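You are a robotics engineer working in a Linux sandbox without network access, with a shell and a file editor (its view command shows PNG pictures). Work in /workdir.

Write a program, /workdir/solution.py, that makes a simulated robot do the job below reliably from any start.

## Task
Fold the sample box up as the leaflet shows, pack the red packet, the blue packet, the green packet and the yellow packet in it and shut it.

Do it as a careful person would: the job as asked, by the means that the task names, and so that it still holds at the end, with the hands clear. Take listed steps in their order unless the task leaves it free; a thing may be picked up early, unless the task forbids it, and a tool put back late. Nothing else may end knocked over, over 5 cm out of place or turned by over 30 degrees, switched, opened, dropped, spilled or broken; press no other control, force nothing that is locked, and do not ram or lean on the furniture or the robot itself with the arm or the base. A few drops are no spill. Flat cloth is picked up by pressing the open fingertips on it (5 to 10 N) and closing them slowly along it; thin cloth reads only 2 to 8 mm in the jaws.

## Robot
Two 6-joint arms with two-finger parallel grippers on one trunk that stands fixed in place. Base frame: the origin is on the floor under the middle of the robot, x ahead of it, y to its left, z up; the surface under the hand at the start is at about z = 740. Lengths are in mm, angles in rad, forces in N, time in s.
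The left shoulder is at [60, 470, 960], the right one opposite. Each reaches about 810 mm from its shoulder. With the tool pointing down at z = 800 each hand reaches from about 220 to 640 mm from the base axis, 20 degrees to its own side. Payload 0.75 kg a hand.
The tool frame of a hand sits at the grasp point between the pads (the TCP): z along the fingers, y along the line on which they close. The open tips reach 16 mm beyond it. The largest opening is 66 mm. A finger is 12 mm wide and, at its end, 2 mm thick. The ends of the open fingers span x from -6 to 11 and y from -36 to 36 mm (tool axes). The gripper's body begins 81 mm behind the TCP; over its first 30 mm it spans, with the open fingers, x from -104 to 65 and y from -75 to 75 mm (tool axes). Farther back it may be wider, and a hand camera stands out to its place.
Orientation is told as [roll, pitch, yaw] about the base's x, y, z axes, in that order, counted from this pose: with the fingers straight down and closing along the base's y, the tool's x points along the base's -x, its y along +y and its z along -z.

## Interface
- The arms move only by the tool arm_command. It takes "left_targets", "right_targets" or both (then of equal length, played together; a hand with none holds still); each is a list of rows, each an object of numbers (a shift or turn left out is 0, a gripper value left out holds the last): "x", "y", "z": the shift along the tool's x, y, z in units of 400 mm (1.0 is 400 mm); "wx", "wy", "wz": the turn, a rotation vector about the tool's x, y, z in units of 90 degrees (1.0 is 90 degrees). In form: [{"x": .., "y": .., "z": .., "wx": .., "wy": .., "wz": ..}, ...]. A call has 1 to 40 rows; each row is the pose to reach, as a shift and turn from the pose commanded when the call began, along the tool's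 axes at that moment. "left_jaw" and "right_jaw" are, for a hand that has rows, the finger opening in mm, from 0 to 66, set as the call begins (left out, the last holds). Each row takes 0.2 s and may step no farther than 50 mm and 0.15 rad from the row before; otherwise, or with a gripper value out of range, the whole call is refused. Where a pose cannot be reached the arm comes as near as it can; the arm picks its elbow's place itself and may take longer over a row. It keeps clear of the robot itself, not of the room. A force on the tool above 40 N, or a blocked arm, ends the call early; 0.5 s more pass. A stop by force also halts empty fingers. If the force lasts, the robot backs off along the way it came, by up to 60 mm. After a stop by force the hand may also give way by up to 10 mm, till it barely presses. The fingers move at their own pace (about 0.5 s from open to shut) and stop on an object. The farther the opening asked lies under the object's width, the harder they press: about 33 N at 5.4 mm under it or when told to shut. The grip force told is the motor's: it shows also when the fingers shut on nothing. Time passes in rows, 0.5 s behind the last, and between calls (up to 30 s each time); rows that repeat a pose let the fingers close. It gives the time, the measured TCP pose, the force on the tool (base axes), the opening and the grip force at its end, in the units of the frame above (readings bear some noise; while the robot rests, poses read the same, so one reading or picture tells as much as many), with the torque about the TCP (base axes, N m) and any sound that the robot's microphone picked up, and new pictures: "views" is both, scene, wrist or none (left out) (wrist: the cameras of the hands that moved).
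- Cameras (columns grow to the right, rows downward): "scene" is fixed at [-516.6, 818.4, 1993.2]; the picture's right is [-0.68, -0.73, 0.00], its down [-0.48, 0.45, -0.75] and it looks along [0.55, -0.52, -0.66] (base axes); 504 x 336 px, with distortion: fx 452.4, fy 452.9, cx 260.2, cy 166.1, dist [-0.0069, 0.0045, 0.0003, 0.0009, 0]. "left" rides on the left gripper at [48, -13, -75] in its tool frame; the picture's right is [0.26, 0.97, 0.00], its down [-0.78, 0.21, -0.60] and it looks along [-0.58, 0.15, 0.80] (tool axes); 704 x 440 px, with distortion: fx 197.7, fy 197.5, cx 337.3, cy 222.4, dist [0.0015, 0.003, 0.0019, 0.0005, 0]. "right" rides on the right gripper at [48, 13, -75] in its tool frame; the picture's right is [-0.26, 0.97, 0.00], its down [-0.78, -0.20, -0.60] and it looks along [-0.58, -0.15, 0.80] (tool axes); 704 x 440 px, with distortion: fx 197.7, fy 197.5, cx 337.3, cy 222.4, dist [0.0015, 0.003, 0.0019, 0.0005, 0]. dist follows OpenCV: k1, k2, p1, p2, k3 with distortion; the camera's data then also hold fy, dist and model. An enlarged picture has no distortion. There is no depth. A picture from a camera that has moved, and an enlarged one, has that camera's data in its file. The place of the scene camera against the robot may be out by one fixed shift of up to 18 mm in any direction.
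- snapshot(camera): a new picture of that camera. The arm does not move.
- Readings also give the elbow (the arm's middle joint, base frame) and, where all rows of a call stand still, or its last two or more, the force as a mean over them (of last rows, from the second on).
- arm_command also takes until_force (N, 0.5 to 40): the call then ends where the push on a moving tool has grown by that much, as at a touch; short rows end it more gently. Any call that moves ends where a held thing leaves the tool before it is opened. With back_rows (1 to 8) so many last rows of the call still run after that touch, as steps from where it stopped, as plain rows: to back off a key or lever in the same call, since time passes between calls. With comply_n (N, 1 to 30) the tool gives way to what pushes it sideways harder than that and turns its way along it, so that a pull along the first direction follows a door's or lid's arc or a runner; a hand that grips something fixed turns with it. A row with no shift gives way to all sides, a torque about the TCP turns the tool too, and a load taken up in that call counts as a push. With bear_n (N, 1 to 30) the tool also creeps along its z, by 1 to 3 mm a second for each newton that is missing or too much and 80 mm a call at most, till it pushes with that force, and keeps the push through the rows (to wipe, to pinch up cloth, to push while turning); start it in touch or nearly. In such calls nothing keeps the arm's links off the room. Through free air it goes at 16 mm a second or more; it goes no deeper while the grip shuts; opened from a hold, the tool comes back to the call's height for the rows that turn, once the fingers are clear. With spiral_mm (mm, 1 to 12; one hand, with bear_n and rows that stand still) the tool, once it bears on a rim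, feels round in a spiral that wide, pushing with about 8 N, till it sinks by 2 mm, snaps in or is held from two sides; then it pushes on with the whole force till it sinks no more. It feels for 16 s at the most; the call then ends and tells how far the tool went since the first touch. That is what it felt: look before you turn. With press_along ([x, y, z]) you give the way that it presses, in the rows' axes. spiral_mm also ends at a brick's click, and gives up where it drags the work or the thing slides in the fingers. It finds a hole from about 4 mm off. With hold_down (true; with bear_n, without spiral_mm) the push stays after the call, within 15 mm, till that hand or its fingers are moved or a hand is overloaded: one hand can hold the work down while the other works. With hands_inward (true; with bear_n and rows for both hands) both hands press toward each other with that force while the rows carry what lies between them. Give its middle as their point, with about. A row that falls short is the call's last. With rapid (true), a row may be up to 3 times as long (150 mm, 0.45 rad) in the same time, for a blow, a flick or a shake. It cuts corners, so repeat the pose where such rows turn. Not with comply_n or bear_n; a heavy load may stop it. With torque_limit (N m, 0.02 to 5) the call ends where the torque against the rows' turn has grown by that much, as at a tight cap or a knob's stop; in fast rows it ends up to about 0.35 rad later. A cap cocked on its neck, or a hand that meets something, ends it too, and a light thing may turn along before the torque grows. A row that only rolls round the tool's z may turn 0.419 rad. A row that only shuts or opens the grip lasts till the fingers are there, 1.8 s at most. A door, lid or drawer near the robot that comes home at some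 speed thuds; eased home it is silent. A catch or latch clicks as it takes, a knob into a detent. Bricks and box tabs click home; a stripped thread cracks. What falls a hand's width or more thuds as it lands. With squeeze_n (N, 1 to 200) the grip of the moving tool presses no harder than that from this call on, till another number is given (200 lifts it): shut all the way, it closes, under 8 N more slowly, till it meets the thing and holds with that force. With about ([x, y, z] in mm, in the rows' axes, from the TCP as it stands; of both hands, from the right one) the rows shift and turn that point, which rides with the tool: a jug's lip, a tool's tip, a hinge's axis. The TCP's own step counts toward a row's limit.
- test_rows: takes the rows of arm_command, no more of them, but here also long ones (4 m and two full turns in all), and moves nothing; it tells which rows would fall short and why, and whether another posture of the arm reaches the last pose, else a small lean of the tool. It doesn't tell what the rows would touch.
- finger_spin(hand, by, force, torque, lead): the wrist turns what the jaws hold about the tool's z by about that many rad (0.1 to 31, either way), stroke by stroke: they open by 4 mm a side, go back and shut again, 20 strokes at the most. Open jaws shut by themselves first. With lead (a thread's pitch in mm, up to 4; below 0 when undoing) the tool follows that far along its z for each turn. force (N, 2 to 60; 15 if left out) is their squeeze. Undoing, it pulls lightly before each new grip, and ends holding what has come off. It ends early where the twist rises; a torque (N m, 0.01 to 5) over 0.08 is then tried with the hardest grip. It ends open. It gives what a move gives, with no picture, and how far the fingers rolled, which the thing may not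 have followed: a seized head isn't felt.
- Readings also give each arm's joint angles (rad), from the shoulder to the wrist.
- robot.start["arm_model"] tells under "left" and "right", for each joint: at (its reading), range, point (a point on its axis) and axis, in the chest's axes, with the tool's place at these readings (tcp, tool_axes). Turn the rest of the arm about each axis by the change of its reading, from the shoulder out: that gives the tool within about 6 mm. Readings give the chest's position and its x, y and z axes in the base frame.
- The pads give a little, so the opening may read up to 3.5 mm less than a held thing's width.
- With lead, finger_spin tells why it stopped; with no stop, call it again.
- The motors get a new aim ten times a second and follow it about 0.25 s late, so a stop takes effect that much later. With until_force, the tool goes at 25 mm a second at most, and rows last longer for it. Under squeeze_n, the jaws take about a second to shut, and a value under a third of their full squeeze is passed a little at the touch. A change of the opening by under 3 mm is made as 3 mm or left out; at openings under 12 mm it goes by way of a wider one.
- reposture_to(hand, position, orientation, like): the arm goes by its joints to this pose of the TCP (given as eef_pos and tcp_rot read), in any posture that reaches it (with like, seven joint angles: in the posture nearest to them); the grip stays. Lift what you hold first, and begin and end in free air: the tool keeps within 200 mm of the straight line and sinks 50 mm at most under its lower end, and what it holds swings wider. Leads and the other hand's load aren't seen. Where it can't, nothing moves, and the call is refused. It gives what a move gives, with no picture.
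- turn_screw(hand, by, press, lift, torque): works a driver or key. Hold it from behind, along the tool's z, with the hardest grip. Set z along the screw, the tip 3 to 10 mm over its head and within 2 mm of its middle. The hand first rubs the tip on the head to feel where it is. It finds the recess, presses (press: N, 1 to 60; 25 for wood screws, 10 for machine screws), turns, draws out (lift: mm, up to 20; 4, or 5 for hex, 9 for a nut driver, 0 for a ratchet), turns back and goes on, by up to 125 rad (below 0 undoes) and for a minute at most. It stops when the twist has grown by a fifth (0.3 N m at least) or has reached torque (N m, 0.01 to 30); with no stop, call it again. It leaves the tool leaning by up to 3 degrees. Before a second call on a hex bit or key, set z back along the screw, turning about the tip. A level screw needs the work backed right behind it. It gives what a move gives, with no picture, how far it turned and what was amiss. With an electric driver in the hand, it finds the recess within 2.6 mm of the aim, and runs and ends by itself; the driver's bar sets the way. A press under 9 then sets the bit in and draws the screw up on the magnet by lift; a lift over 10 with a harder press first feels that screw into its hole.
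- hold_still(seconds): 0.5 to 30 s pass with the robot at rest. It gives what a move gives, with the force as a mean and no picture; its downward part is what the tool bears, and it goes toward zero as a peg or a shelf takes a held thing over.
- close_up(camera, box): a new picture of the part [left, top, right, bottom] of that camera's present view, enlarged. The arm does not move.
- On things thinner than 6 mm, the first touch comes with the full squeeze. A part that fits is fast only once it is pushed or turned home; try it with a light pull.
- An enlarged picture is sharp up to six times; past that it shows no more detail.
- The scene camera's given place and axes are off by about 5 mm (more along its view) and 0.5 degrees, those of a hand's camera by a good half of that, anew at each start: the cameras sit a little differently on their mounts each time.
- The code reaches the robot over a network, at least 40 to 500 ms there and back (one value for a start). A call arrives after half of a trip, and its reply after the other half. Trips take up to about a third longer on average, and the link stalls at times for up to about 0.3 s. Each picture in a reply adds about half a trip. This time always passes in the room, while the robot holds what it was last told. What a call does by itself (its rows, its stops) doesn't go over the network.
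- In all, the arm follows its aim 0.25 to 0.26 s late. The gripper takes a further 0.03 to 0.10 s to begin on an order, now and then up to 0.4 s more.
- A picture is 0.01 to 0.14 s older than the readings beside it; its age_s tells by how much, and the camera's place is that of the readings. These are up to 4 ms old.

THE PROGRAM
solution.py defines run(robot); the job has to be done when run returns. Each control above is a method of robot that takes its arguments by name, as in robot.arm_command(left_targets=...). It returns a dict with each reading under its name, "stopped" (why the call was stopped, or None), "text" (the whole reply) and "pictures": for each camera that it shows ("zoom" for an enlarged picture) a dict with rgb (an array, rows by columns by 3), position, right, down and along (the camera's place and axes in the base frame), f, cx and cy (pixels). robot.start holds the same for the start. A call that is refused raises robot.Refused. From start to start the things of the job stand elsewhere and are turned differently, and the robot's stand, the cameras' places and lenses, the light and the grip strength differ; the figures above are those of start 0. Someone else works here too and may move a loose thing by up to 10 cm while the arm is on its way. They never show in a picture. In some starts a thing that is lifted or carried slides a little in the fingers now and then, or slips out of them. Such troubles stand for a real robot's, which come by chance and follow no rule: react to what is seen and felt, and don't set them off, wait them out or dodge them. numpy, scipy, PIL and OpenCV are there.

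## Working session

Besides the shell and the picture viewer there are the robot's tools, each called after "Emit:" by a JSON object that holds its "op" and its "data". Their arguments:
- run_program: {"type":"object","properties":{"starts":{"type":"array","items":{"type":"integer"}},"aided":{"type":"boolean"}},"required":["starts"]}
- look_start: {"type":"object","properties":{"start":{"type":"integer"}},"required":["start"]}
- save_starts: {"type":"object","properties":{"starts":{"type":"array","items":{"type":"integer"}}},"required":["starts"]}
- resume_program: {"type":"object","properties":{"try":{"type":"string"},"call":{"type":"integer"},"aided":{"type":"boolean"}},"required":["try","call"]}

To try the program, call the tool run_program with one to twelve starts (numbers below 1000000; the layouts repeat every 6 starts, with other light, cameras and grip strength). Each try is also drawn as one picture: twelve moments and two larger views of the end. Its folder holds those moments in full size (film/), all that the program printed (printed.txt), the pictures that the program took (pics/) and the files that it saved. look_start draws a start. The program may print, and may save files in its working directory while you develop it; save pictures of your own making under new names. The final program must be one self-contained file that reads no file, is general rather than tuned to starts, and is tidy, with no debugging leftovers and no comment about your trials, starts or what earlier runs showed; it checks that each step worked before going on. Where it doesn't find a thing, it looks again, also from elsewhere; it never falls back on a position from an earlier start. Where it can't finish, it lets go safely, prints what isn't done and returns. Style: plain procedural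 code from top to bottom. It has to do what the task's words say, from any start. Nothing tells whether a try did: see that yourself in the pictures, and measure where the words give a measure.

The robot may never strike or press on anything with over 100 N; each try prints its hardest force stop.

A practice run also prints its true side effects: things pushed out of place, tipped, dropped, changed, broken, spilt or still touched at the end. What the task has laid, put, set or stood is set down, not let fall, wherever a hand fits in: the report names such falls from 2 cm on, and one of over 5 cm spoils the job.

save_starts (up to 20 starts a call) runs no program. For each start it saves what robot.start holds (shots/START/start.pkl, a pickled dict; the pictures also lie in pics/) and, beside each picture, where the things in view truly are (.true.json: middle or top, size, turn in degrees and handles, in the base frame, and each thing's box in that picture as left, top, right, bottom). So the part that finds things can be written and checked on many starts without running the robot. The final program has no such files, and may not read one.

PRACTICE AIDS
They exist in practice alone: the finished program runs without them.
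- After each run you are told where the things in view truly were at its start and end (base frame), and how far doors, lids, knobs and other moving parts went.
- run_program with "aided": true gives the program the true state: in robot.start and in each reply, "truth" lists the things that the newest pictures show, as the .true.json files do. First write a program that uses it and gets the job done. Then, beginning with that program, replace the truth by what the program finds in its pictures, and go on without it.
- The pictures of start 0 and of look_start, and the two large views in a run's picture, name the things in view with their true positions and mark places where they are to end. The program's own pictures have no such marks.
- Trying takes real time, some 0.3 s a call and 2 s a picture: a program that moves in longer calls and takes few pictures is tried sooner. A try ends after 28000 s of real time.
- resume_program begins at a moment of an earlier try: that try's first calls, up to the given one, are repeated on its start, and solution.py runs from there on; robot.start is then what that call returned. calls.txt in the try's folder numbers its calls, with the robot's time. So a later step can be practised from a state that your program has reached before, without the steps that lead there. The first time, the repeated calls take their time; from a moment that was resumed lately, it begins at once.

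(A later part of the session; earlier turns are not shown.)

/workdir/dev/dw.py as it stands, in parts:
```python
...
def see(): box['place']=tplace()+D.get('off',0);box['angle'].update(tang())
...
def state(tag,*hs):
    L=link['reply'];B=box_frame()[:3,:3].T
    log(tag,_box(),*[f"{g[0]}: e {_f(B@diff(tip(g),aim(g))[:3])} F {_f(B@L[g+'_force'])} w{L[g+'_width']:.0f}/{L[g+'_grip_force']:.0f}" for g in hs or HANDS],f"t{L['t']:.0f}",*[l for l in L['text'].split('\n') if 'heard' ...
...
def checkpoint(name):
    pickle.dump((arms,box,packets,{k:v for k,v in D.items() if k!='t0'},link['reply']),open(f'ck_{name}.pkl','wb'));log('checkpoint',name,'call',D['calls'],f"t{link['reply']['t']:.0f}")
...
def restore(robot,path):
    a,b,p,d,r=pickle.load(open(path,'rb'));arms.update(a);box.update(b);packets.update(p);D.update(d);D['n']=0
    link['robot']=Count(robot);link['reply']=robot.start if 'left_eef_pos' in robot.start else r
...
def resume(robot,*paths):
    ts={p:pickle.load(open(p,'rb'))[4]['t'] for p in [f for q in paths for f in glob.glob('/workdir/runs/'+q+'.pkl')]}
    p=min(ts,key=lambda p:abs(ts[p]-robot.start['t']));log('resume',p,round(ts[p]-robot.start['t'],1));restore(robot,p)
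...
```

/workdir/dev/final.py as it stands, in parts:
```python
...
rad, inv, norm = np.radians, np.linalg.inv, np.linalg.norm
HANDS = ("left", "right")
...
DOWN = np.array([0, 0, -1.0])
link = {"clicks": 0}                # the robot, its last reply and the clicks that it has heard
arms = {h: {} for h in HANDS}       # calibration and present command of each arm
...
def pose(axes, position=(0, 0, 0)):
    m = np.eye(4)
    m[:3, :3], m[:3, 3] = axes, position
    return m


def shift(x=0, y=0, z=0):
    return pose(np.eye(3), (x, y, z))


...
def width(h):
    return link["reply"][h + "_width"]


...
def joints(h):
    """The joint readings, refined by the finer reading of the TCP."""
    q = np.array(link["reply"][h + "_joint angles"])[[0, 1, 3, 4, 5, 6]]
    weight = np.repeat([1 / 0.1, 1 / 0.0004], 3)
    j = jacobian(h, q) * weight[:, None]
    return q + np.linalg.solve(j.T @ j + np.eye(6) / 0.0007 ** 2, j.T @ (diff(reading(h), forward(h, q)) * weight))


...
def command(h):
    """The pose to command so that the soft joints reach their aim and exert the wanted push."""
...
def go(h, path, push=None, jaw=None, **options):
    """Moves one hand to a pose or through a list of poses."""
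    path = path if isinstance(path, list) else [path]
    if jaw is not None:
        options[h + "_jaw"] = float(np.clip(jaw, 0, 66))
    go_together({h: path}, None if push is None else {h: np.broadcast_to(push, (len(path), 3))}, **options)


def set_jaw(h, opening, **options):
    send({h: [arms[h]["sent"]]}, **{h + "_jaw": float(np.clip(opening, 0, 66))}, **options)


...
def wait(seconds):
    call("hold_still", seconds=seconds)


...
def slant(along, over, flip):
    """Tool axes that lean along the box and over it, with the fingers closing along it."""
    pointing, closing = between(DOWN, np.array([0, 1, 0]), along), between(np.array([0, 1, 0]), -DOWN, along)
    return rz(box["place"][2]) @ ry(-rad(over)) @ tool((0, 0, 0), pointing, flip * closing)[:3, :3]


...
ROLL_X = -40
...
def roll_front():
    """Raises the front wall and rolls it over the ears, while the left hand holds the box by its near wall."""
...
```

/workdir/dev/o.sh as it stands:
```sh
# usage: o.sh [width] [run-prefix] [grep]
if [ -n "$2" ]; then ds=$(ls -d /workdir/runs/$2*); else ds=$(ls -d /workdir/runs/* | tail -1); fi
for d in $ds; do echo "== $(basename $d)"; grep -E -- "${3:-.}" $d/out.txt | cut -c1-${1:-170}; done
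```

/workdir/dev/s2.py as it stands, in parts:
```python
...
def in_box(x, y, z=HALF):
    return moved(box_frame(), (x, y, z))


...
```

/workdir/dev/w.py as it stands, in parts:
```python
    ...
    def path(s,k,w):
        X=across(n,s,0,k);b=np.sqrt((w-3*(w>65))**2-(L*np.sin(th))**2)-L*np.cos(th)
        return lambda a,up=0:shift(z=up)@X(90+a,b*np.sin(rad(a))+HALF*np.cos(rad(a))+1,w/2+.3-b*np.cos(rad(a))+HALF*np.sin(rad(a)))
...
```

```bash
cd /workdir; sed -n '/STEP 7/,/MISHAP/p' runs/066_start14/out.txt | cut -c1-175; echo; sed -n '/STEP 7/,/STEP 8/p' runs/066_start17/out.txt | grep -A30 over | cut -c1-175;  echo; sed -n '/STEP 13/,$p' runs/066_start17/out.txt | cut -c1-175
```

```text
=== STEP 7 roll the front wall
checkpoint 07 call 247 t617
  choose roll_front (0, 1) 0.0
  choose roll_front (50, -10, 1) 2.4
  wall ns=78 box 415,45,0 l: e -2,-2,-1 F -2,4,1 w2/32 t635
  tilted ns=82 front=-4 back=-1 box 420,48,0 z762 tilt7 l: e 0,0,-2 F -0,-1,-4 w2/31 r: e 2,1,-1 F -2,-1,4 w32/0 t643
  lowered ns=92 front=5 top=2 inner=2 back=0 box 417,51,1 l: e -1,2,-1 F -3,4,18 w2/31 r: e 1,-2,-0 F 3,0,-2 w32/0 t648
  lifted nfe=90 ffe=91 front=90 top=7 inner=6 box 417,51,1 r: e -5,4,1 F -3,-7,1 w32/0 t657
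look err 0.5,-1.6,-0.3 fs+5 nfe-6 nbe-7 fbe+2 front+2 top-2 inner-2 | 0.0 | nfe=88 ffe=82 front=49 top=1 inner=1 box 417,50,1 c264 t665 r652 cpu12
  over fs=88 nfe=90 ffe=104 front=90 top=67 inner=35 box 418,50,1 r: e -5,5,3 F -6,-3,8 w60/2 t679
  squeezed ffe=89 front=88 top=76 inner=68 box 418,50,1 r: e 1,4,3 F -3,1,3 w36/1 t681
  rolled fs=89 front=90 top=69 inner=108 box 419,51,1 r: e 4,-6,-1 F 7,6,-1 w12/33 t685
  level top=71 inner=109 box 417,49,0 r: e 1,-1,-1 F -4,-5,0 w8/22 t686
  rolled top=72 inner=102 box 418,49,0 r: e -1,-1,-1 F 3,6,-0 w15/33 t689
  level front=90 inner=108 box 419,50,1 r: e 2,-2,-1 F -6,-10,0 w9/28 t691
  rolled front=89 top=69 inner=104 box 419,50,1 r: e -1,-0,-1 F 3,6,0 w15/33 t694
  level front=90 top=71 inner=109 box 420,51,1 r: e 1,-1,-2 F -6,-10,0 w9/28 t696
  rolled front=89 top=70 inner=103 box 420,51,1 r: e -1,0,-1 F 2,7,0 w15/33 t698
  level front=90 top=71 inner=109 box 420,50,1 r: e -1,-2,-1 F -6,-8,0 w9/23 t700
  rolled front=89 top=70 inner=103 box 420,50,1 r: e -0,-1,-1 F 5,9,0 w15/33 t702
  level front=90 top=71 inner=109 box 420,50,1 r: e 0,-2,-1 F -5,-9,0 w9/24 t704
  rolled front=89 top=69 inner=103 box 420,50,1 r: e -2,-0,-1 F 1,5,-0 w15/33 t707
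  level front=90 top=71 inner=109 box 421,51,2 r: e 0,-2,-3 F -6,-9,0 w9/28 t709
  rolled fs=88 front=89 top=69 inner=104 box 421,51,1 r: e 0,0,-1 F 3,7,-0 w15/33 t711
  level front=90 top=71 inner=109 box 421,50,1 r: e 0,-2,-1 F -5,-9,-0 w9/23 t713
  rolled front=89 inner=103 box 421,50,1 r: e -2,-0,-1 F 1,3,0 w15/33 t716
  level front=90 inner=109 box 421,51,2 r: e 0,-1,-2 F -5,-10,1 w9/23 t717
  search wide 0.2205240174672489
look err -2.9,-0.9,-1.1 ns+5 nfe+6 ffe+8 nbe-7 fbe+2 top+38 inner+36 | 0.19 | ns=82 nfe=84 ffe=82 front=52 top=42 inner=64 box 419,50,1 c306 t746 r748 cpu13
MISHAP roll_front the tabs of the front wall did not catch c306

  over fs=91 nfe=90 ffe=96 front=88 top=94 inner=12 box 416,46,1 r: e -5,2,-1 F -5,-2,5 w60/1 t742
  squeezed ffe=93 front=90 top=99 inner=34 box 416,46,1 r: e -2,8,6 F -3,-1,4 w40/2 t744
  rolled fs=90 ffe=90 front=89 top=86 inner=78 box 417,48,2 r: e 3,-4,3 F 2,-0,4 w18/24 t749
  level inner=79 box 417,48,2 r: e 3,3,5 F -3,-6,3 w18/23 t750
  rolled fs=89 front=90 top=70 inner=106 box 416,46,1 r: e 1,2,3 F 4,7,-2 w12/32 t754
  level front=90 top=75 inner=106 box 417,46,1 r: e 0,0,2 F -4,-7,2 w9/22 t756
  rolled front=90 top=78 inner=101 box 417,45,1 r: e -1,-0,-1 F 5,9,-1 w15/33 t760
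  level front=90 top=82 inner=98 box 417,46,1 r: e 1,-2,-1 F -6,-8,0 w9/33 t762 heard: click, click
look err -0.1,-0.1,-0.2 nbe-3 fbe+2 top-2 inner+3 | 0.03 | front=90 inner=97 box 417,45,1 c278 t794 r746 cpu12
=== STEP 8 crease the far wing

=== STEP 13 shut the box
checkpoint 13 call 584 t1634
  choose shut (-45, 0, 1) 0.8
  choose brace_front (0, 1) 0.0
 horn  box 409,-24,15 r: e -1,2,-4 F 3,-4,15 w17/9 t1646
 120.0 lid=30 box 408,-24,15 l: e -2,-3,1 F -2,5,2 w0/6 r: e -1,2,-4 F 3,-3,14 w17/8 t1661
 130 lid=39 box 408,-24,15 l: e -2,-2,1 F -1,5,2 w0/6 r: e -1,2,-4 F 2,-3,14 w17/9 t1663
 140 lid=49 box 408,-24,15 l: e -2,-2,1 F -2,6,2 w0/6 r: e -1,2,-4 F 3,-3,14 w17/9 t1664
 150 back=90 lid=59 nw=87 box 408,-24,15 l: e -2,-1,0 F -2,4,2 w0/6 r: e -1,2,-4 F 2,-4,15 w17/9 t1666
 160 top=87 inner=92 lid=63 tuck=80 fw=87 box 409,-25,15 z744 tilt2 l: e -1,-2,12 F -7,21,15 w0/6 r: e -1,-1,-4 F 3,-7,13 w17/7 t1667
 166 top=89 inner=90 lid=73 tuck=101 box 410,-25,15 l: e -0,-2,3 F -1,5,9 w0/6 r: e -1,1,-5 F 5,-3,12 w18/10 t1669
 172 back=90 lid=83 tuck=104 nw=88 box 410,-25,15 l: e -1,1,-4 F -1,6,5 w0/6 r: e -1,1,-5 F 6,-3,12 w18/10 t1670
 horn out back=87 lid=90 tuck=109 box 410,-56,16 z754 tilt6 l: e -6,-6,0 F 0,-2,6 w0/6 r: e -10,4,-16 F 7,4,-13 w22/11 t1674
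 home 3  box 413,-60,16 z753 tilt6 l: e -4,-10,15 F -3,1,9 w0/6 t1676
 home 5  box 414,-62,16 z753 tilt7 l: e -4,-11,14 F -2,-1,9 w0/6 t1677
STOP stopped in row 3 (right hand): the held thing left the tool; the commanded pose is now the measured one []
 home 7 top=88 inner=91 lid=93 tuck=87 fw=88 box 411,-52,15 l: e -1,0,-2 F 3,-6,-4 w0/6 t1682
look err 0.1,-0.5,0.3 nbe-3 top-8 inner+9 lid-4 tuck-6 nw-2 | 0.0 |  box 411,-52,15 c612 t1707 r1525 cpu23
 end  box 411,-52,15 l: e -2,1,5 F 3,-2,2 w6/0 t1707
DONE
```

```bash
cd /workdir && sed -n '1,/MISHAP/p' runs/066_start16/out.txt | cut -c1-175
```

```text
=== STEP 0 find the blank
checkpoint 00 call 0 t0
blank err 15.4,33.5,-2.0  | 0.16 |  box 369,242,43 c5 t9 r9 cpu2
cal left [ 0.5  0.5  0.4  0.9  1.2  1.1 13.1  1.9] [-19.    2.7   4.6  27.1   2.7  -1.6] [-2.2  1.5  6.6] [ 5.9 28.   2.9]
cal right [0.6 2.5 2.4 1.5 1.7 2.7 0.9 1.3] [  4.1  -0.7  -3.7  29.2 -45.2   6.3] [-0.9 -0.4  7.2] [ 3.  24.2 -0.7]
offset [-1.   5.   0.5]
look err 0.0,0.0,0.0  | 0.0 |  box 369,242,43 c43 t120 r95 cpu4
=== STEP 1 clear a place for it
checkpoint 01 call 43 t120
  survey right 530 -280 red at 401,-13,24 match 0.62 err 2.1,-1.8,1.6 z753 age0 c47
  survey right 530 -280 blue at 497,-56,69 match 0.72 err 5.1,-0.0,-0.7 z753 age0 c47
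  survey right 530 -280 green at 518,75,45 match 0.63 err 3.5,-1.5,2.0 z753 age0 c47
  survey right 530 -280 yellow at 569,22,45 match 0.62 err 5.8,0.6,1.0 z753 age0 c47
  choose move_packet ('right', 0, -1, 0) 0.5
  confirm red at 405,-11,22 match 0.75 err 5.5,0.5,0.2 z753 age0 c52
  grip  box 369,242,43 r: e -0,1,-2 F 3,0,2 w46/5 t147
  carry  box 369,242,43 r: e -1,1,-5 F 0,0,-3 w46/5 t149
  carry  box 369,242,43 r: e -3,-0,-2 F 5,-0,-2 w46/4 t152
  carry  box 369,242,43 r: e -0,-0,1 F 0,1,1 w46/5 t154
  carry  box 369,242,43 r: e -0,-0,1 F -1,1,4 w46/4 t155
  confirm red at 506,-201,0 match 0.81 err 4.3,-0.4,1.0 z753 age0 c63
  choose move_packet ('right', 20, -1, 0) 1.4
  confirm blue at 495,-56,71 match 0.85 err 3.1,0.2,0.7 z753 age0 c68
  grip  box 369,242,43 r: e -2,2,-1 F -4,1,2 w46/8 t185
  carry  box 369,242,43 r: e -2,2,-5 F 2,-1,-4 w46/8 t187
MISHAP clear_table the right hand cannot reach there c71
```

```bash
cd /workdir && grep -n "" runs/066_start14/calls.txt | sed -n '264,276p' | cut -c1-150; cat > solution.py <<'EOF'
import sys; sys.path.insert(0,'/workdir/dev')
import dw
from dw import *
def latch2(over,flip):
    checkpoint('squeezed');trial(over,flip)
    raise SystemError('end')
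def trial(over,flip):
    def pinch(along, jaw, z=12):
        return pose(slant(along, over, flip), in_box(ROLL_X, jaw / 2 - 83, z)) @ shift(-3.3)
    for _ in range(3):
        jaw=width('right')
        if jaw<11: break
        go("right", pinch(0, jaw + 4), push=np.zeros(3), jaw=jaw + 4, rest=1)
        go("right", [pinch(3 * k, max(9, jaw + 3 - 3 * k)) for k in range(1, 5)], jaw=0, rest=1, squeeze_n=200)
        state("  rolled", "right")
        go("right", [pinch(5, width("right")), pinch(-5 if jaw < 20 else 0, max(9, width("right") - 3))], rest=2)
        state("  level", "right")
    checkpoint('stuck')
    def back(t):
        w=9.3*np.cos(rad(t))+40*np.sin(rad(t))
        return pose(slant(-t,over,flip),in_box(ROLL_X,-73.7,12))@shift(-3.3,-flip*w/2)
    for t in (5,10,15,20):
        go("right",back(t),push=12*DOWN,rest=1);state(f'  back {t}','right')
dw.latch=latch2
@guarded
def run(robot):
    resume(robot,'066_start14/ck_07')
    roll_front()
EOF
```

```text
264:264 665.5 s snapshot
265:265 672.2 s arm_command
266:266 673.2 s arm_command
267:267 674.8 s arm_command
268:268 676.3 s arm_command
269:269 679.2 s arm_command
270:270 681.3 s arm_command
271:271 682.9 s arm_command
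272:272 685.0 s arm_command
273:273 686.5 s arm_command
274:274 688.1 s arm_command
275:275 689.3 s arm_command
276:276 691.0 s arm_command
```

Emit:
{"op": "resume_program", "data": {"try": "066_start14", "call": 247, "aided": true}}

```text
start 14: the program ran to its end; ended at 700 s after 37 calls; force stops 0; side effects: sample box front is still touched; sample box inner is still touched; sample box left side is still touched; picture: runs/067_start14/film.png
truly, at the start (base frame, mm): sample box middle [459.0, 32.0, 741.0], turned 0.0 degrees; red packet middle [394.0, -263.0, 753.0], turned 4.0 degrees; sample box inside top [459.0, 34.0, 743.0], turned 0.0 degrees; blue packet middle [415.0, -341.0, 753.0], turned -5.0 degrees; green packet middle [582.0, -241.0, 753.0], turned 7.0 degrees; yellow packet middle [524.0, -324.0, 753.0], turned 4.0 degrees; sample box left side middle [333.0, 32.0, 741.0], turned to 0.0 degrees (shut 90.0, open 0.0); sample box left back ear middle [333.0, 138.0, 741.0], turned to 0.0 degrees (shut 90.0, open 0.0); sample box back wall middle [459.0, 139.0, 741.0], turned to -0.0 degrees (shut 90.0, open 0.0); sample box left front ear middle [333.0, -76.0, 741.0], turned to -0.0 degrees (shut 90.0, open 0.0); sample box left lid wing middle [343.0, 243.0, 741.0], turned to 0.0 degrees (shut 90.0, open 0.0); sample box front wall middle [460.0, -75.0, 741.0], turned to -0.0 degrees (shut 90.0, open 0.0); sample box wall top middle [460.0, -103.0, 741.0], turned to -0.0 degrees (shut 90.0, open 0.0); sample box lid middle [459.0, 240.0, 741.0], turned to 0.0 degrees (shut 90.0, open 0.0); sample box inner wall middle [460.0, -131.0, 741.0], turned to -0.0 degrees (shut 90.0, open 0.0); sample box right side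 middle [586.0, 32.0, 741.0], turned to 0.0 degrees (shut 90.0, open 0.0)
truly, at the end (base frame, mm): sample box middle [420.0, 51.0, 741.0], turned 1.0 degrees; red packet middle [394.0, -263.0, 753.0], turned 4.0 degrees; sample box inside top [420.0, 53.0, 743.0], turned 1.0 degrees; blue packet middle [415.0, -341.0, 753.0], turned -5.0 degrees; green packet middle [582.0, -241.0, 753.0], turned 7.0 degrees; yellow packet middle [524.0, -324.0, 753.0], turned 4.0 degrees; sample box inner wall middle [421.0, -24.0, 768.0], turned to 100.8 degrees (shut 90.0, open 0.0); sample box front wall middle [421.0, -30.0, 767.0], turned to 90.5 degrees (shut 90.0, open 0.0); sample box wall top middle [421.0, -27.0, 792.0], turned to 79.7 degrees (shut 90.0, open 0.0); sample box left front ear middle [349.0, -29.0, 766.0], turned to 90.0 degrees (shut 90.0, open 0.0); sample box left back ear middle [345.0, 130.0, 766.0], turned to 85.1 degrees (shut 90.0, open 0.0); sample box left side middle [319.0, 49.0, 767.0], turned to 91.3 degrees (shut 90.0, open 0.0); sample box right front ear middle [494.0, -26.0, 767.0], turned to 90.0 degrees (shut 90.0, open 0.0); sample box back wall middle [418.0, 158.0, 741.0], turned to 0.0 degrees (shut 90.0, open 0.0); sample box right side middle [522.0, 53.0, 767.0], turned to 88.8 degrees (shut 90.0, open 0.0); sample box left lid wing middle [300.0, 260.0, 742.0], turned to 0.2 degrees (shut 90.0, open 0.0)
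truly, parts that move: sample box left side turns from 90 (shut) to 0 (open) degrees: 0 at the start, 0 to 136.8 on the way, 91.3 at the end; sample box left back ear turns from 90 (shut) to 0 (open) degrees: 0 at the start, -3.3 to 143.9 on the way, 85.1 at the end; sample box back wall turns from 90 (shut) to 0 (open) degrees: -0 at the start, -1.5 to 0.2 on the way, 0 at the end; sample box left front ear turns from 90 (shut) to 0 (open) degrees: -0 at the start, -3.2 to 142 on the way, 90 at the end; sample box left lid wing turns from 90 (shut) to 0 (open) degrees: 0 at the start, 0 to 0.2 on the way, 0.2 at the end; sample box front wall turns from 90 (shut) to 0 (open) degrees: -0 at the start, -3.8 to 90.5 on the way, 90.5 at the end; sample box wall top turns from 90 (shut) to 0 (open) degrees: -0 at the start, -0.5 to 98.4 on the way, 79.7 at the end; sample box lid turns from 90 (shut) to 0 (open) degrees: 0 at the start, -0.1 to 0.1 on the way, -0 at the end
```

```bash
cd /workdir && sh dev/o.sh 170 067 'over|squeez|roll|level|back |checkp|Error'
```

```text
== 067_start14
  choose roll_front (0, 1) 0.0
  choose roll_front (50, -10, 1) 2.4
  over fs=91 nfe=90 ffe=99 front=89 top=92 inner=12 box 417,49,1 r: e -5,2,-0 F -4,-3,5 w60/2 t679
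  squeezed ffe=90 front=90 top=98 inner=58 box 417,50,1 r: e 0,2,2 F 0,3,4 w25/5 t683
checkpoint squeezed call 272 t683
  rolled fs=90 front=89 top=92 inner=69 box 419,53,2 r: e 5,3,10 F 5,6,-1 w18/31 t686
  level  box 419,52,2 r: e 5,4,12 F -7,-12,3 w18/30 t688
  rolled fs=89 top=83 inner=83 box 419,52,2 r: e 5,5,12 F 4,6,0 w16/22 t690
  level fs=89 ffe=91 front=90 top=78 inner=88 box 419,52,2 r: e 6,4,11 F -6,-10,3 w16/24 t692
  rolled ffe=90 front=90 top=69 inner=108 box 420,52,1 r: e 6,4,12 F 6,7,1 w12/34 t695
  level front=90 top=73 box 420,51,1 r: e 6,2,10 F -5,-10,0 w9/28 t697
checkpoint stuck call 281 t697
  back 5  box 420,51,1 r: e 6,3,10 F 5,7,8 w9/28 t698
  back 10 top=79 inner=101 box 420,51,1 r: e 6,4,8 F -5,-8,11 w10/32 t699
  back 15  box 420,51,1 r: e 6,5,7 F -4,-8,10 w12/33 t700 heard: click, click
    roll_front()
  File "/workdir/dev/s4.py", line 196, in roll_front
    checkpoint('squeezed');trial(over,flip)
    go("right",back(t),push=12*DOWN,rest=1);state(f'  back {t}','right')
    raise RuntimeError(f"the {h} hand cannot reach there")
RuntimeError: the right hand cannot reach there
```

```bash
cd /workdir; cat > solution.py <<'EOF'
import sys; sys.path.insert(0,'/workdir/dev')
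import dw
from dw import *
@guarded
def run(robot):
    restore(robot,'/workdir/runs/066_start14/ck_07.pkl');see()
    for h in HANDS:
        arms[h].update(q=joints(h),way=np.zeros(6),push=np.zeros(3));arms[h]['sent']=command(h)
    over,flip=0,1;state('start')
    def back(t):
        w=9.3*np.cos(rad(t))+40*np.sin(rad(t))
        return pose(slant(-t,over,flip),in_box(ROLL_X,-73.7,12))@shift(-3.3,-flip*w/2)
    for push in (12,20):
        for t in (5,10,14):
            go("right",back(t),push=push*DOWN,rest=1);state(f'  back {t}','right')
        wait(3);state(' waited','right')
        if link['clicks']: return
        go("right",back(0),push=0*DOWN,jaw=14,rest=1);set_jaw('right',0);state(' regrip','right')
EOF
```

```text
(no output)
```

Emit:
{"op": "resume_program", "data": {"try": "066_start14", "call": 276, "aided": true}}

```text
start 14: the program ran to its end; ended at 709 s after 12 calls; force stops 0; side effects: sample box front is still touched; sample box inner is still touched; sample box left side is still touched; picture: runs/068_start14/film.png
truly, at the start (base frame, mm): sample box middle [459.0, 32.0, 741.0], turned 0.0 degrees; red packet middle [394.0, -263.0, 753.0], turned 4.0 degrees; sample box inside top [459.0, 34.0, 743.0], turned 0.0 degrees; blue packet middle [415.0, -341.0, 753.0], turned -5.0 degrees; green packet middle [582.0, -241.0, 753.0], turned 7.0 degrees; yellow packet middle [524.0, -324.0, 753.0], turned 4.0 degrees; sample box left side middle [333.0, 32.0, 741.0], turned to 0.0 degrees (shut 90.0, open 0.0); sample box left back ear middle [333.0, 138.0, 741.0], turned to 0.0 degrees (shut 90.0, open 0.0); sample box back wall middle [459.0, 139.0, 741.0], turned to -0.0 degrees (shut 90.0, open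 0.0); sample box left front ear middle [333.0, -76.0, 741.0], turned to -0.0 degrees (shut 90.0, open 0.0); sample box left lid wing middle [343.0, 243.0, 741.0], turned to 0.0 degrees (shut 90.0, open 0.0); sample box front wall middle [460.0, -75.0, 741.0], turned to -0.0 degrees (shut 90.0, open 0.0); sample box wall top middle [460.0, -103.0, 741.0], turned to -0.0 degrees (shut 90.0, open 0.0); sample box lid middle [459.0, 240.0, 741.0], turned to 0.0 degrees (shut 90.0, open 0.0); sample box inner wall middle [460.0, -131.0, 741.0], turned to -0.0 degrees (shut 90.0, open 0.0); sample box right side middle [586.0, 32.0, 741.0], turned to 0.0 degrees (shut 90.0, open 0.0)
truly, at the end (base frame, mm): sample box middle [419.0, 51.0, 742.0], turned 1.0 degrees; red packet middle [394.0, -263.0, 753.0], turned 4.0 degrees; sample box inside top [419.0, 53.0, 743.0], turned 1.0 degrees; blue packet middle [415.0, -341.0, 753.0], turned -5.0 degrees; green packet middle [582.0, -241.0, 753.0], turned 7.0 degrees; yellow packet middle [524.0, -324.0, 753.0], turned 4.0 degrees; sample box front wall middle [421.0, -31.0, 767.0], turned to 90.0 degrees (shut 90.0, open 0.0); sample box inner wall middle [421.0, -24.0, 769.0], turned to 105.1 degrees (shut 90.0, open 0.0); sample box left back ear middle [345.0, 130.0, 766.0], turned to 85.1 degrees (shut 90.0, open 0.0); sample box wall top middle [421.0, -27.0, 792.0], turned to 75.2 degrees (shut 90.0, open 0.0); sample box left side middle [319.0, 49.0, 767.0], turned to 91.5 degrees (shut 90.0, open 0.0); sample box back wall middle [417.0, 158.0, 742.0], turned to 0.0 degrees (shut 90.0, open 0.0); sample box right side middle [522.0, 53.0, 767.0], turned to 88.6 degrees (shut 90.0, open 0.0); sample box left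 lid wing middle [299.0, 260.0, 742.0], turned to 0.2 degrees (shut 90.0, open 0.0); sample box right back ear middle [492.0, 135.0, 767.0], turned to 80.9 degrees (shut 90.0, open 0.0); sample box lid middle [415.0, 259.0, 742.0], turned to -0.0 degrees (shut 90.0, open 0.0)
truly, parts that move: sample box left side turns from 90 (shut) to 0 (open) degrees: 0 at the start, 0 to 91.9 on the way, 91.5 at the end; sample box left back ear turns from 90 (shut) to 0 (open) degrees: 0 at the start, 0 to 85.2 on the way, 85.1 at the end; sample box back wall turns from 90 (shut) to 0 (open) degrees: -0 at the start, -1.7 to 0.1 on the way, 0 at the end; sample box left front ear turns from 90 (shut) to 0 (open) degrees: -0 at the start, -0 to 90 on the way, 89.6 at the end; sample box left lid wing turns from 90 (shut) to 0 (open) degrees: 0 at the start, 0 to 0.2 on the way, 0.2 at the end; sample box front wall turns from 90 (shut) to 0 (open) degrees: -0 at the start, -4.4 to 90.5 on the way, 90 at the end; sample box wall top turns from 90 (shut) to 0 (open) degrees: -0 at the start, -0.7 to 77.6 on the way, 75.2 at the end; sample box lid turns from 90 (shut) to 0 (open) degrees: 0 at the start, 0 to 0 on the way, -0 at the end
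```

```bash
cd /workdir && sh dev/o.sh 230 068
```

```text
== 068_start14
start ns=92 fs=88 nfe=90 ffe=90 front=90 top=72 inner=108 box 419,50,1 l: e 0,0,0 F -1,1,16 w2/32 r: e 0,0,0 F -6,-9,0 w9/28 t691
  back 5  box 419,50,1 r: e -0,-0,-2 F 4,3,6 w9/28 t692
  back 10 top=73 inner=107 box 419,50,1 r: e 0,1,-3 F -5,-11,10 w11/33 t693
  back 14  box 419,50,1 r: e 0,1,-5 F -5,-11,10 w13/33 t694
 waited  box 419,50,1 r: e 0,1,-5 F -3,-10,11 w13/33 t698
 regrip top=74 inner=106 box 419,51,1 r: e -2,-1,-5 F 5,5,-1 w8/33 t700
  back 5 top=75 inner=106 box 419,50,1 r: e -3,-0,-5 F -3,-4,18 w9/33 t702
  back 10 top=75 inner=105 box 419,50,1 r: e -3,0,-7 F -6,-11,18 w11/33 t702
  back 14  box 419,50,1 r: e -3,0,-8 F -6,-11,17 w14/33 t703
 waited top=76 inner=104 box 419,50,1 r: e -3,0,-8 F -5,-8,16 w14/34 t707
 regrip top=75 inner=105 box 419,51,1 r: e -2,-1,-6 F 4,6,-0 w8/33 t709
```

```bash
cd /workdir && cat > solution.py <<'EOF'
import sys; sys.path.insert(0,'/workdir/dev')
import dw
from dw import *
@guarded
def run(robot):
    restore(robot,'/workdir/runs/066_start14/ck_07.pkl');see()
    for h in HANDS:
        arms[h].update(q=joints(h),way=np.zeros(6),push=np.zeros(3));arms[h]['sent']=command(h)
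    over,flip=0,1;state('start')
    def fore(t,s):
        """inner pad on the top corner, s from its tip; outer tip on the front wall"""
        w=(9.3+s*np.sin(rad(t)))/np.cos(rad(t))
        return pose(slant(t,over,flip),in_box(ROLL_X,-73.7,53))@shift(-3.3,-flip*w/2,s)
    for N,F,t0 in ((13,28,0),(13,28,20),(20,30,30)):
        go("right",fore(0,30),push=0*DOWN,jaw=16,rest=1)
        go("right",fore(t0,28),jaw=18+t0*.55,rest=1);set_jaw('right',0,squeeze_n=N);state(f' grip {N} {t0}','right')
        go("right",fore(t0,28),push=F*DOWN,rest=4);state('  push','right')
        for t in np.linspace(t0,0,4)[1:] if t0 else ():
            go("right",fore(t,28+(t0-t)*.25),rest=1);state(f'  level {t:.0f}','right')
        wait(2);state('  waited','right')
        set_jaw('right',0,squeeze_n=200);state('  hard','right')
        if link['clicks']: return
EOF
```

```text
(no output)
```

Emit:
{"op": "resume_program", "data": {"try": "066_start14", "call": 276, "aided": true}}

```text
start 14: the program ran to its end; ended at 727 s after 24 calls; force stops 0; side effects: sample box is still touched; sample box front is still touched; sample box inner is still touched; sample box left side is still touched; picture: runs/069_start14/film.png
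truly, at the start (base frame, mm): sample box middle [459.0, 32.0, 741.0], turned 0.0 degrees; red packet middle [394.0, -263.0, 753.0], turned 4.0 degrees; sample box inside top [459.0, 34.0, 743.0], turned 0.0 degrees; blue packet middle [415.0, -341.0, 753.0], turned -5.0 degrees; green packet middle [582.0, -241.0, 753.0], turned 7.0 degrees; yellow packet middle [524.0, -324.0, 753.0], turned 4.0 degrees; sample box left side middle [333.0, 32.0, 741.0], turned to 0.0 degrees (shut 90.0, open 0.0); sample box left back ear middle [333.0, 138.0, 741.0], turned to 0.0 degrees (shut 90.0, open 0.0); sample box back wall middle [459.0, 139.0, 741.0], turned to -0.0 degrees (shut 90.0, open 0.0); sample box left front ear middle [333.0, -76.0, 741.0], turned to -0.0 degrees (shut 90.0, open 0.0); sample box left lid wing middle [343.0, 243.0, 741.0], turned to 0.0 degrees (shut 90.0, open 0.0); sample box front wall middle [460.0, -75.0, 741.0], turned to -0.0 degrees (shut 90.0, open 0.0); sample box wall top middle [460.0, -103.0, 741.0], turned to -0.0 degrees (shut 90.0, open 0.0); sample box lid middle [459.0, 240.0, 741.0], turned to 0.0 degrees (shut 90.0, open 0.0); sample box inner wall middle [460.0, -131.0, 741.0], turned to -0.0 degrees (shut 90.0, open 0.0); sample box right side middle [586.0, 32.0, 741.0], turned to 0.0 degrees (shut 90.0, open 0.0)
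truly, at the end (base frame, mm): sample box middle [421.0, 51.0, 741.0], turned 2.0 degrees; red packet middle [394.0, -263.0, 753.0], turned 4.0 degrees; sample box inside top [420.0, 53.0, 743.0], turned 2.0 degrees; blue packet middle [415.0, -341.0, 753.0], turned -5.0 degrees; green packet middle [582.0, -241.0, 753.0], turned 7.0 degrees; yellow packet middle [524.0, -324.0, 753.0], turned 4.0 degrees; sample box left front ear middle [351.0, -29.0, 766.0], turned to 89.8 degrees (shut 90.0, open 0.0); sample box left back ear middle [345.0, 130.0, 766.0], turned to 85.1 degrees (shut 90.0, open 0.0); sample box front wall middle [423.0, -30.0, 767.0], turned to 90.3 degrees (shut 90.0, open 0.0); sample box inner wall middle [423.0, -24.0, 769.0], turned to 110.9 degrees (shut 90.0, open 0.0); sample box left side middle [320.0, 48.0, 767.0], turned to 91.5 degrees (shut 90.0, open 0.0); sample box wall top middle [423.0, -27.0, 793.0], turned to 69.2 degrees (shut 90.0, open 0.0); sample box back wall middle [418.0, 158.0, 742.0], turned to 0.0 degrees (shut 90.0, open 0.0); sample box left lid wing middle [299.0, 259.0, 742.0], turned to 0.4 degrees (shut 90.0, open 0.0); sample box right side middle [523.0, 54.0, 767.0], turned to 88.3 degrees (shut 90.0, open 0.0); sample box right back ear middle [493.0, 136.0, 767.0], turned to 80.9 degrees (shut 90.0, open 0.0)
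truly, parts that move: sample box left side turns from 90 (shut) to 0 (open) degrees: 0 at the start, 0 to 91.8 on the way, 91.5 at the end; sample box left back ear turns from 90 (shut) to 0 (open) degrees: 0 at the start, 0 to 85.1 on the way, 85.1 at the end; sample box back wall turns from 90 (shut) to 0 (open) degrees: -0 at the start, -0 to 0.1 on the way, 0 at the end; sample box left front ear turns from 90 (shut) to 0 (open) degrees: -0 at the start, -0 to 89.8 on the way, 89.8 at the end; sample box left lid wing turns from 90 (shut) to 0 (open) degrees: 0 at the start, 0 to 0.4 on the way, 0.4 at the end; sample box front wall turns from 90 (shut) to 0 (open) degrees: -0 at the start, -0 to 90.4 on the way, 90.3 at the end; sample box wall top turns from 90 (shut) to 0 (open) degrees: -0 at the start, -0 to 72 on the way, 69.2 at the end; sample box lid turns from 90 (shut) to 0 (open) degrees: 0 at the start, 0 to 0 on the way, -0 at the end
```

```bash
cd /workdir && sh dev/o.sh 170 069
```

```text
== 069_start14
start ns=92 fs=88 front=90 top=72 inner=108 box 419,50,1 l: e 0,0,0 F -1,1,16 w2/32 r: e 0,0,0 F -6,-9,0 w9/28 t691
 grip 13 0 top=70 inner=110 box 419,50,1 r: e -4,-2,-6 F 5,6,-0 w8/24 t695
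  push  box 419,50,1 r: e -3,-2,-6 F 6,6,15 w8/23 t696
  waited  box 419,50,1 r: e -3,-2,-6 F 5,6,16 w8/23 t699
  hard  box 419,50,1 r: e -3,-2,-6 F 5,5,16 w8/22 t700
 grip 13 20 front=89 top=64 inner=105 box 420,50,1 r: e -3,-3,-6 F 3,3,-0 w17/12 t704
  push top=66 inner=104 box 420,50,1 r: e -3,-3,-6 F 1,3,17 w17/13 t706
  level 13 top=71 box 419,49,1 r: e -8,-2,-22 F 2,3,11 w14/12 t707
  level 7  box 419,49,1 r: e -8,-1,-20 F 1,1,12 w14/10 t708
  level 0 top=70 box 419,49,1 r: e -8,1,-18 F -2,-1,16 w14/12 t710
  waited  box 419,49,1 r: e -8,0,-18 F -1,-2,15 w14/12 t712
  hard front=90 top=69 inner=111 box 419,50,1 r: e -7,-2,-18 F -2,-4,18 w8/31 t713
 grip 20 30 front=88 top=60 inner=101 box 421,52,2 z743 tilt1 r: e -3,-2,-4 F 1,2,1 w23/18 t718
  push top=61 inner=99 box 421,51,2 r: e -2,-3,-5 F 5,4,19 w23/19 t720
  level 20 top=72 inner=98 box 421,51,2 r: e -4,-1,-15 F 2,1,18 w19/17 t721
  level 10 front=90 top=70 inner=104 box 421,51,2 r: e -5,-1,-19 F 0,0,15 w14/20 t722
  level 0  box 421,51,2 r: e -5,2,-16 F -0,-1,17 w14/21 t724
  waited  box 420,51,2 r: e -5,1,-16 F 0,-1,17 w14/20 t726
  hard front=90 top=69 inner=111 box 421,51,2 r: e -5,-1,-16 F -1,-2,18 w8/33 t727
```

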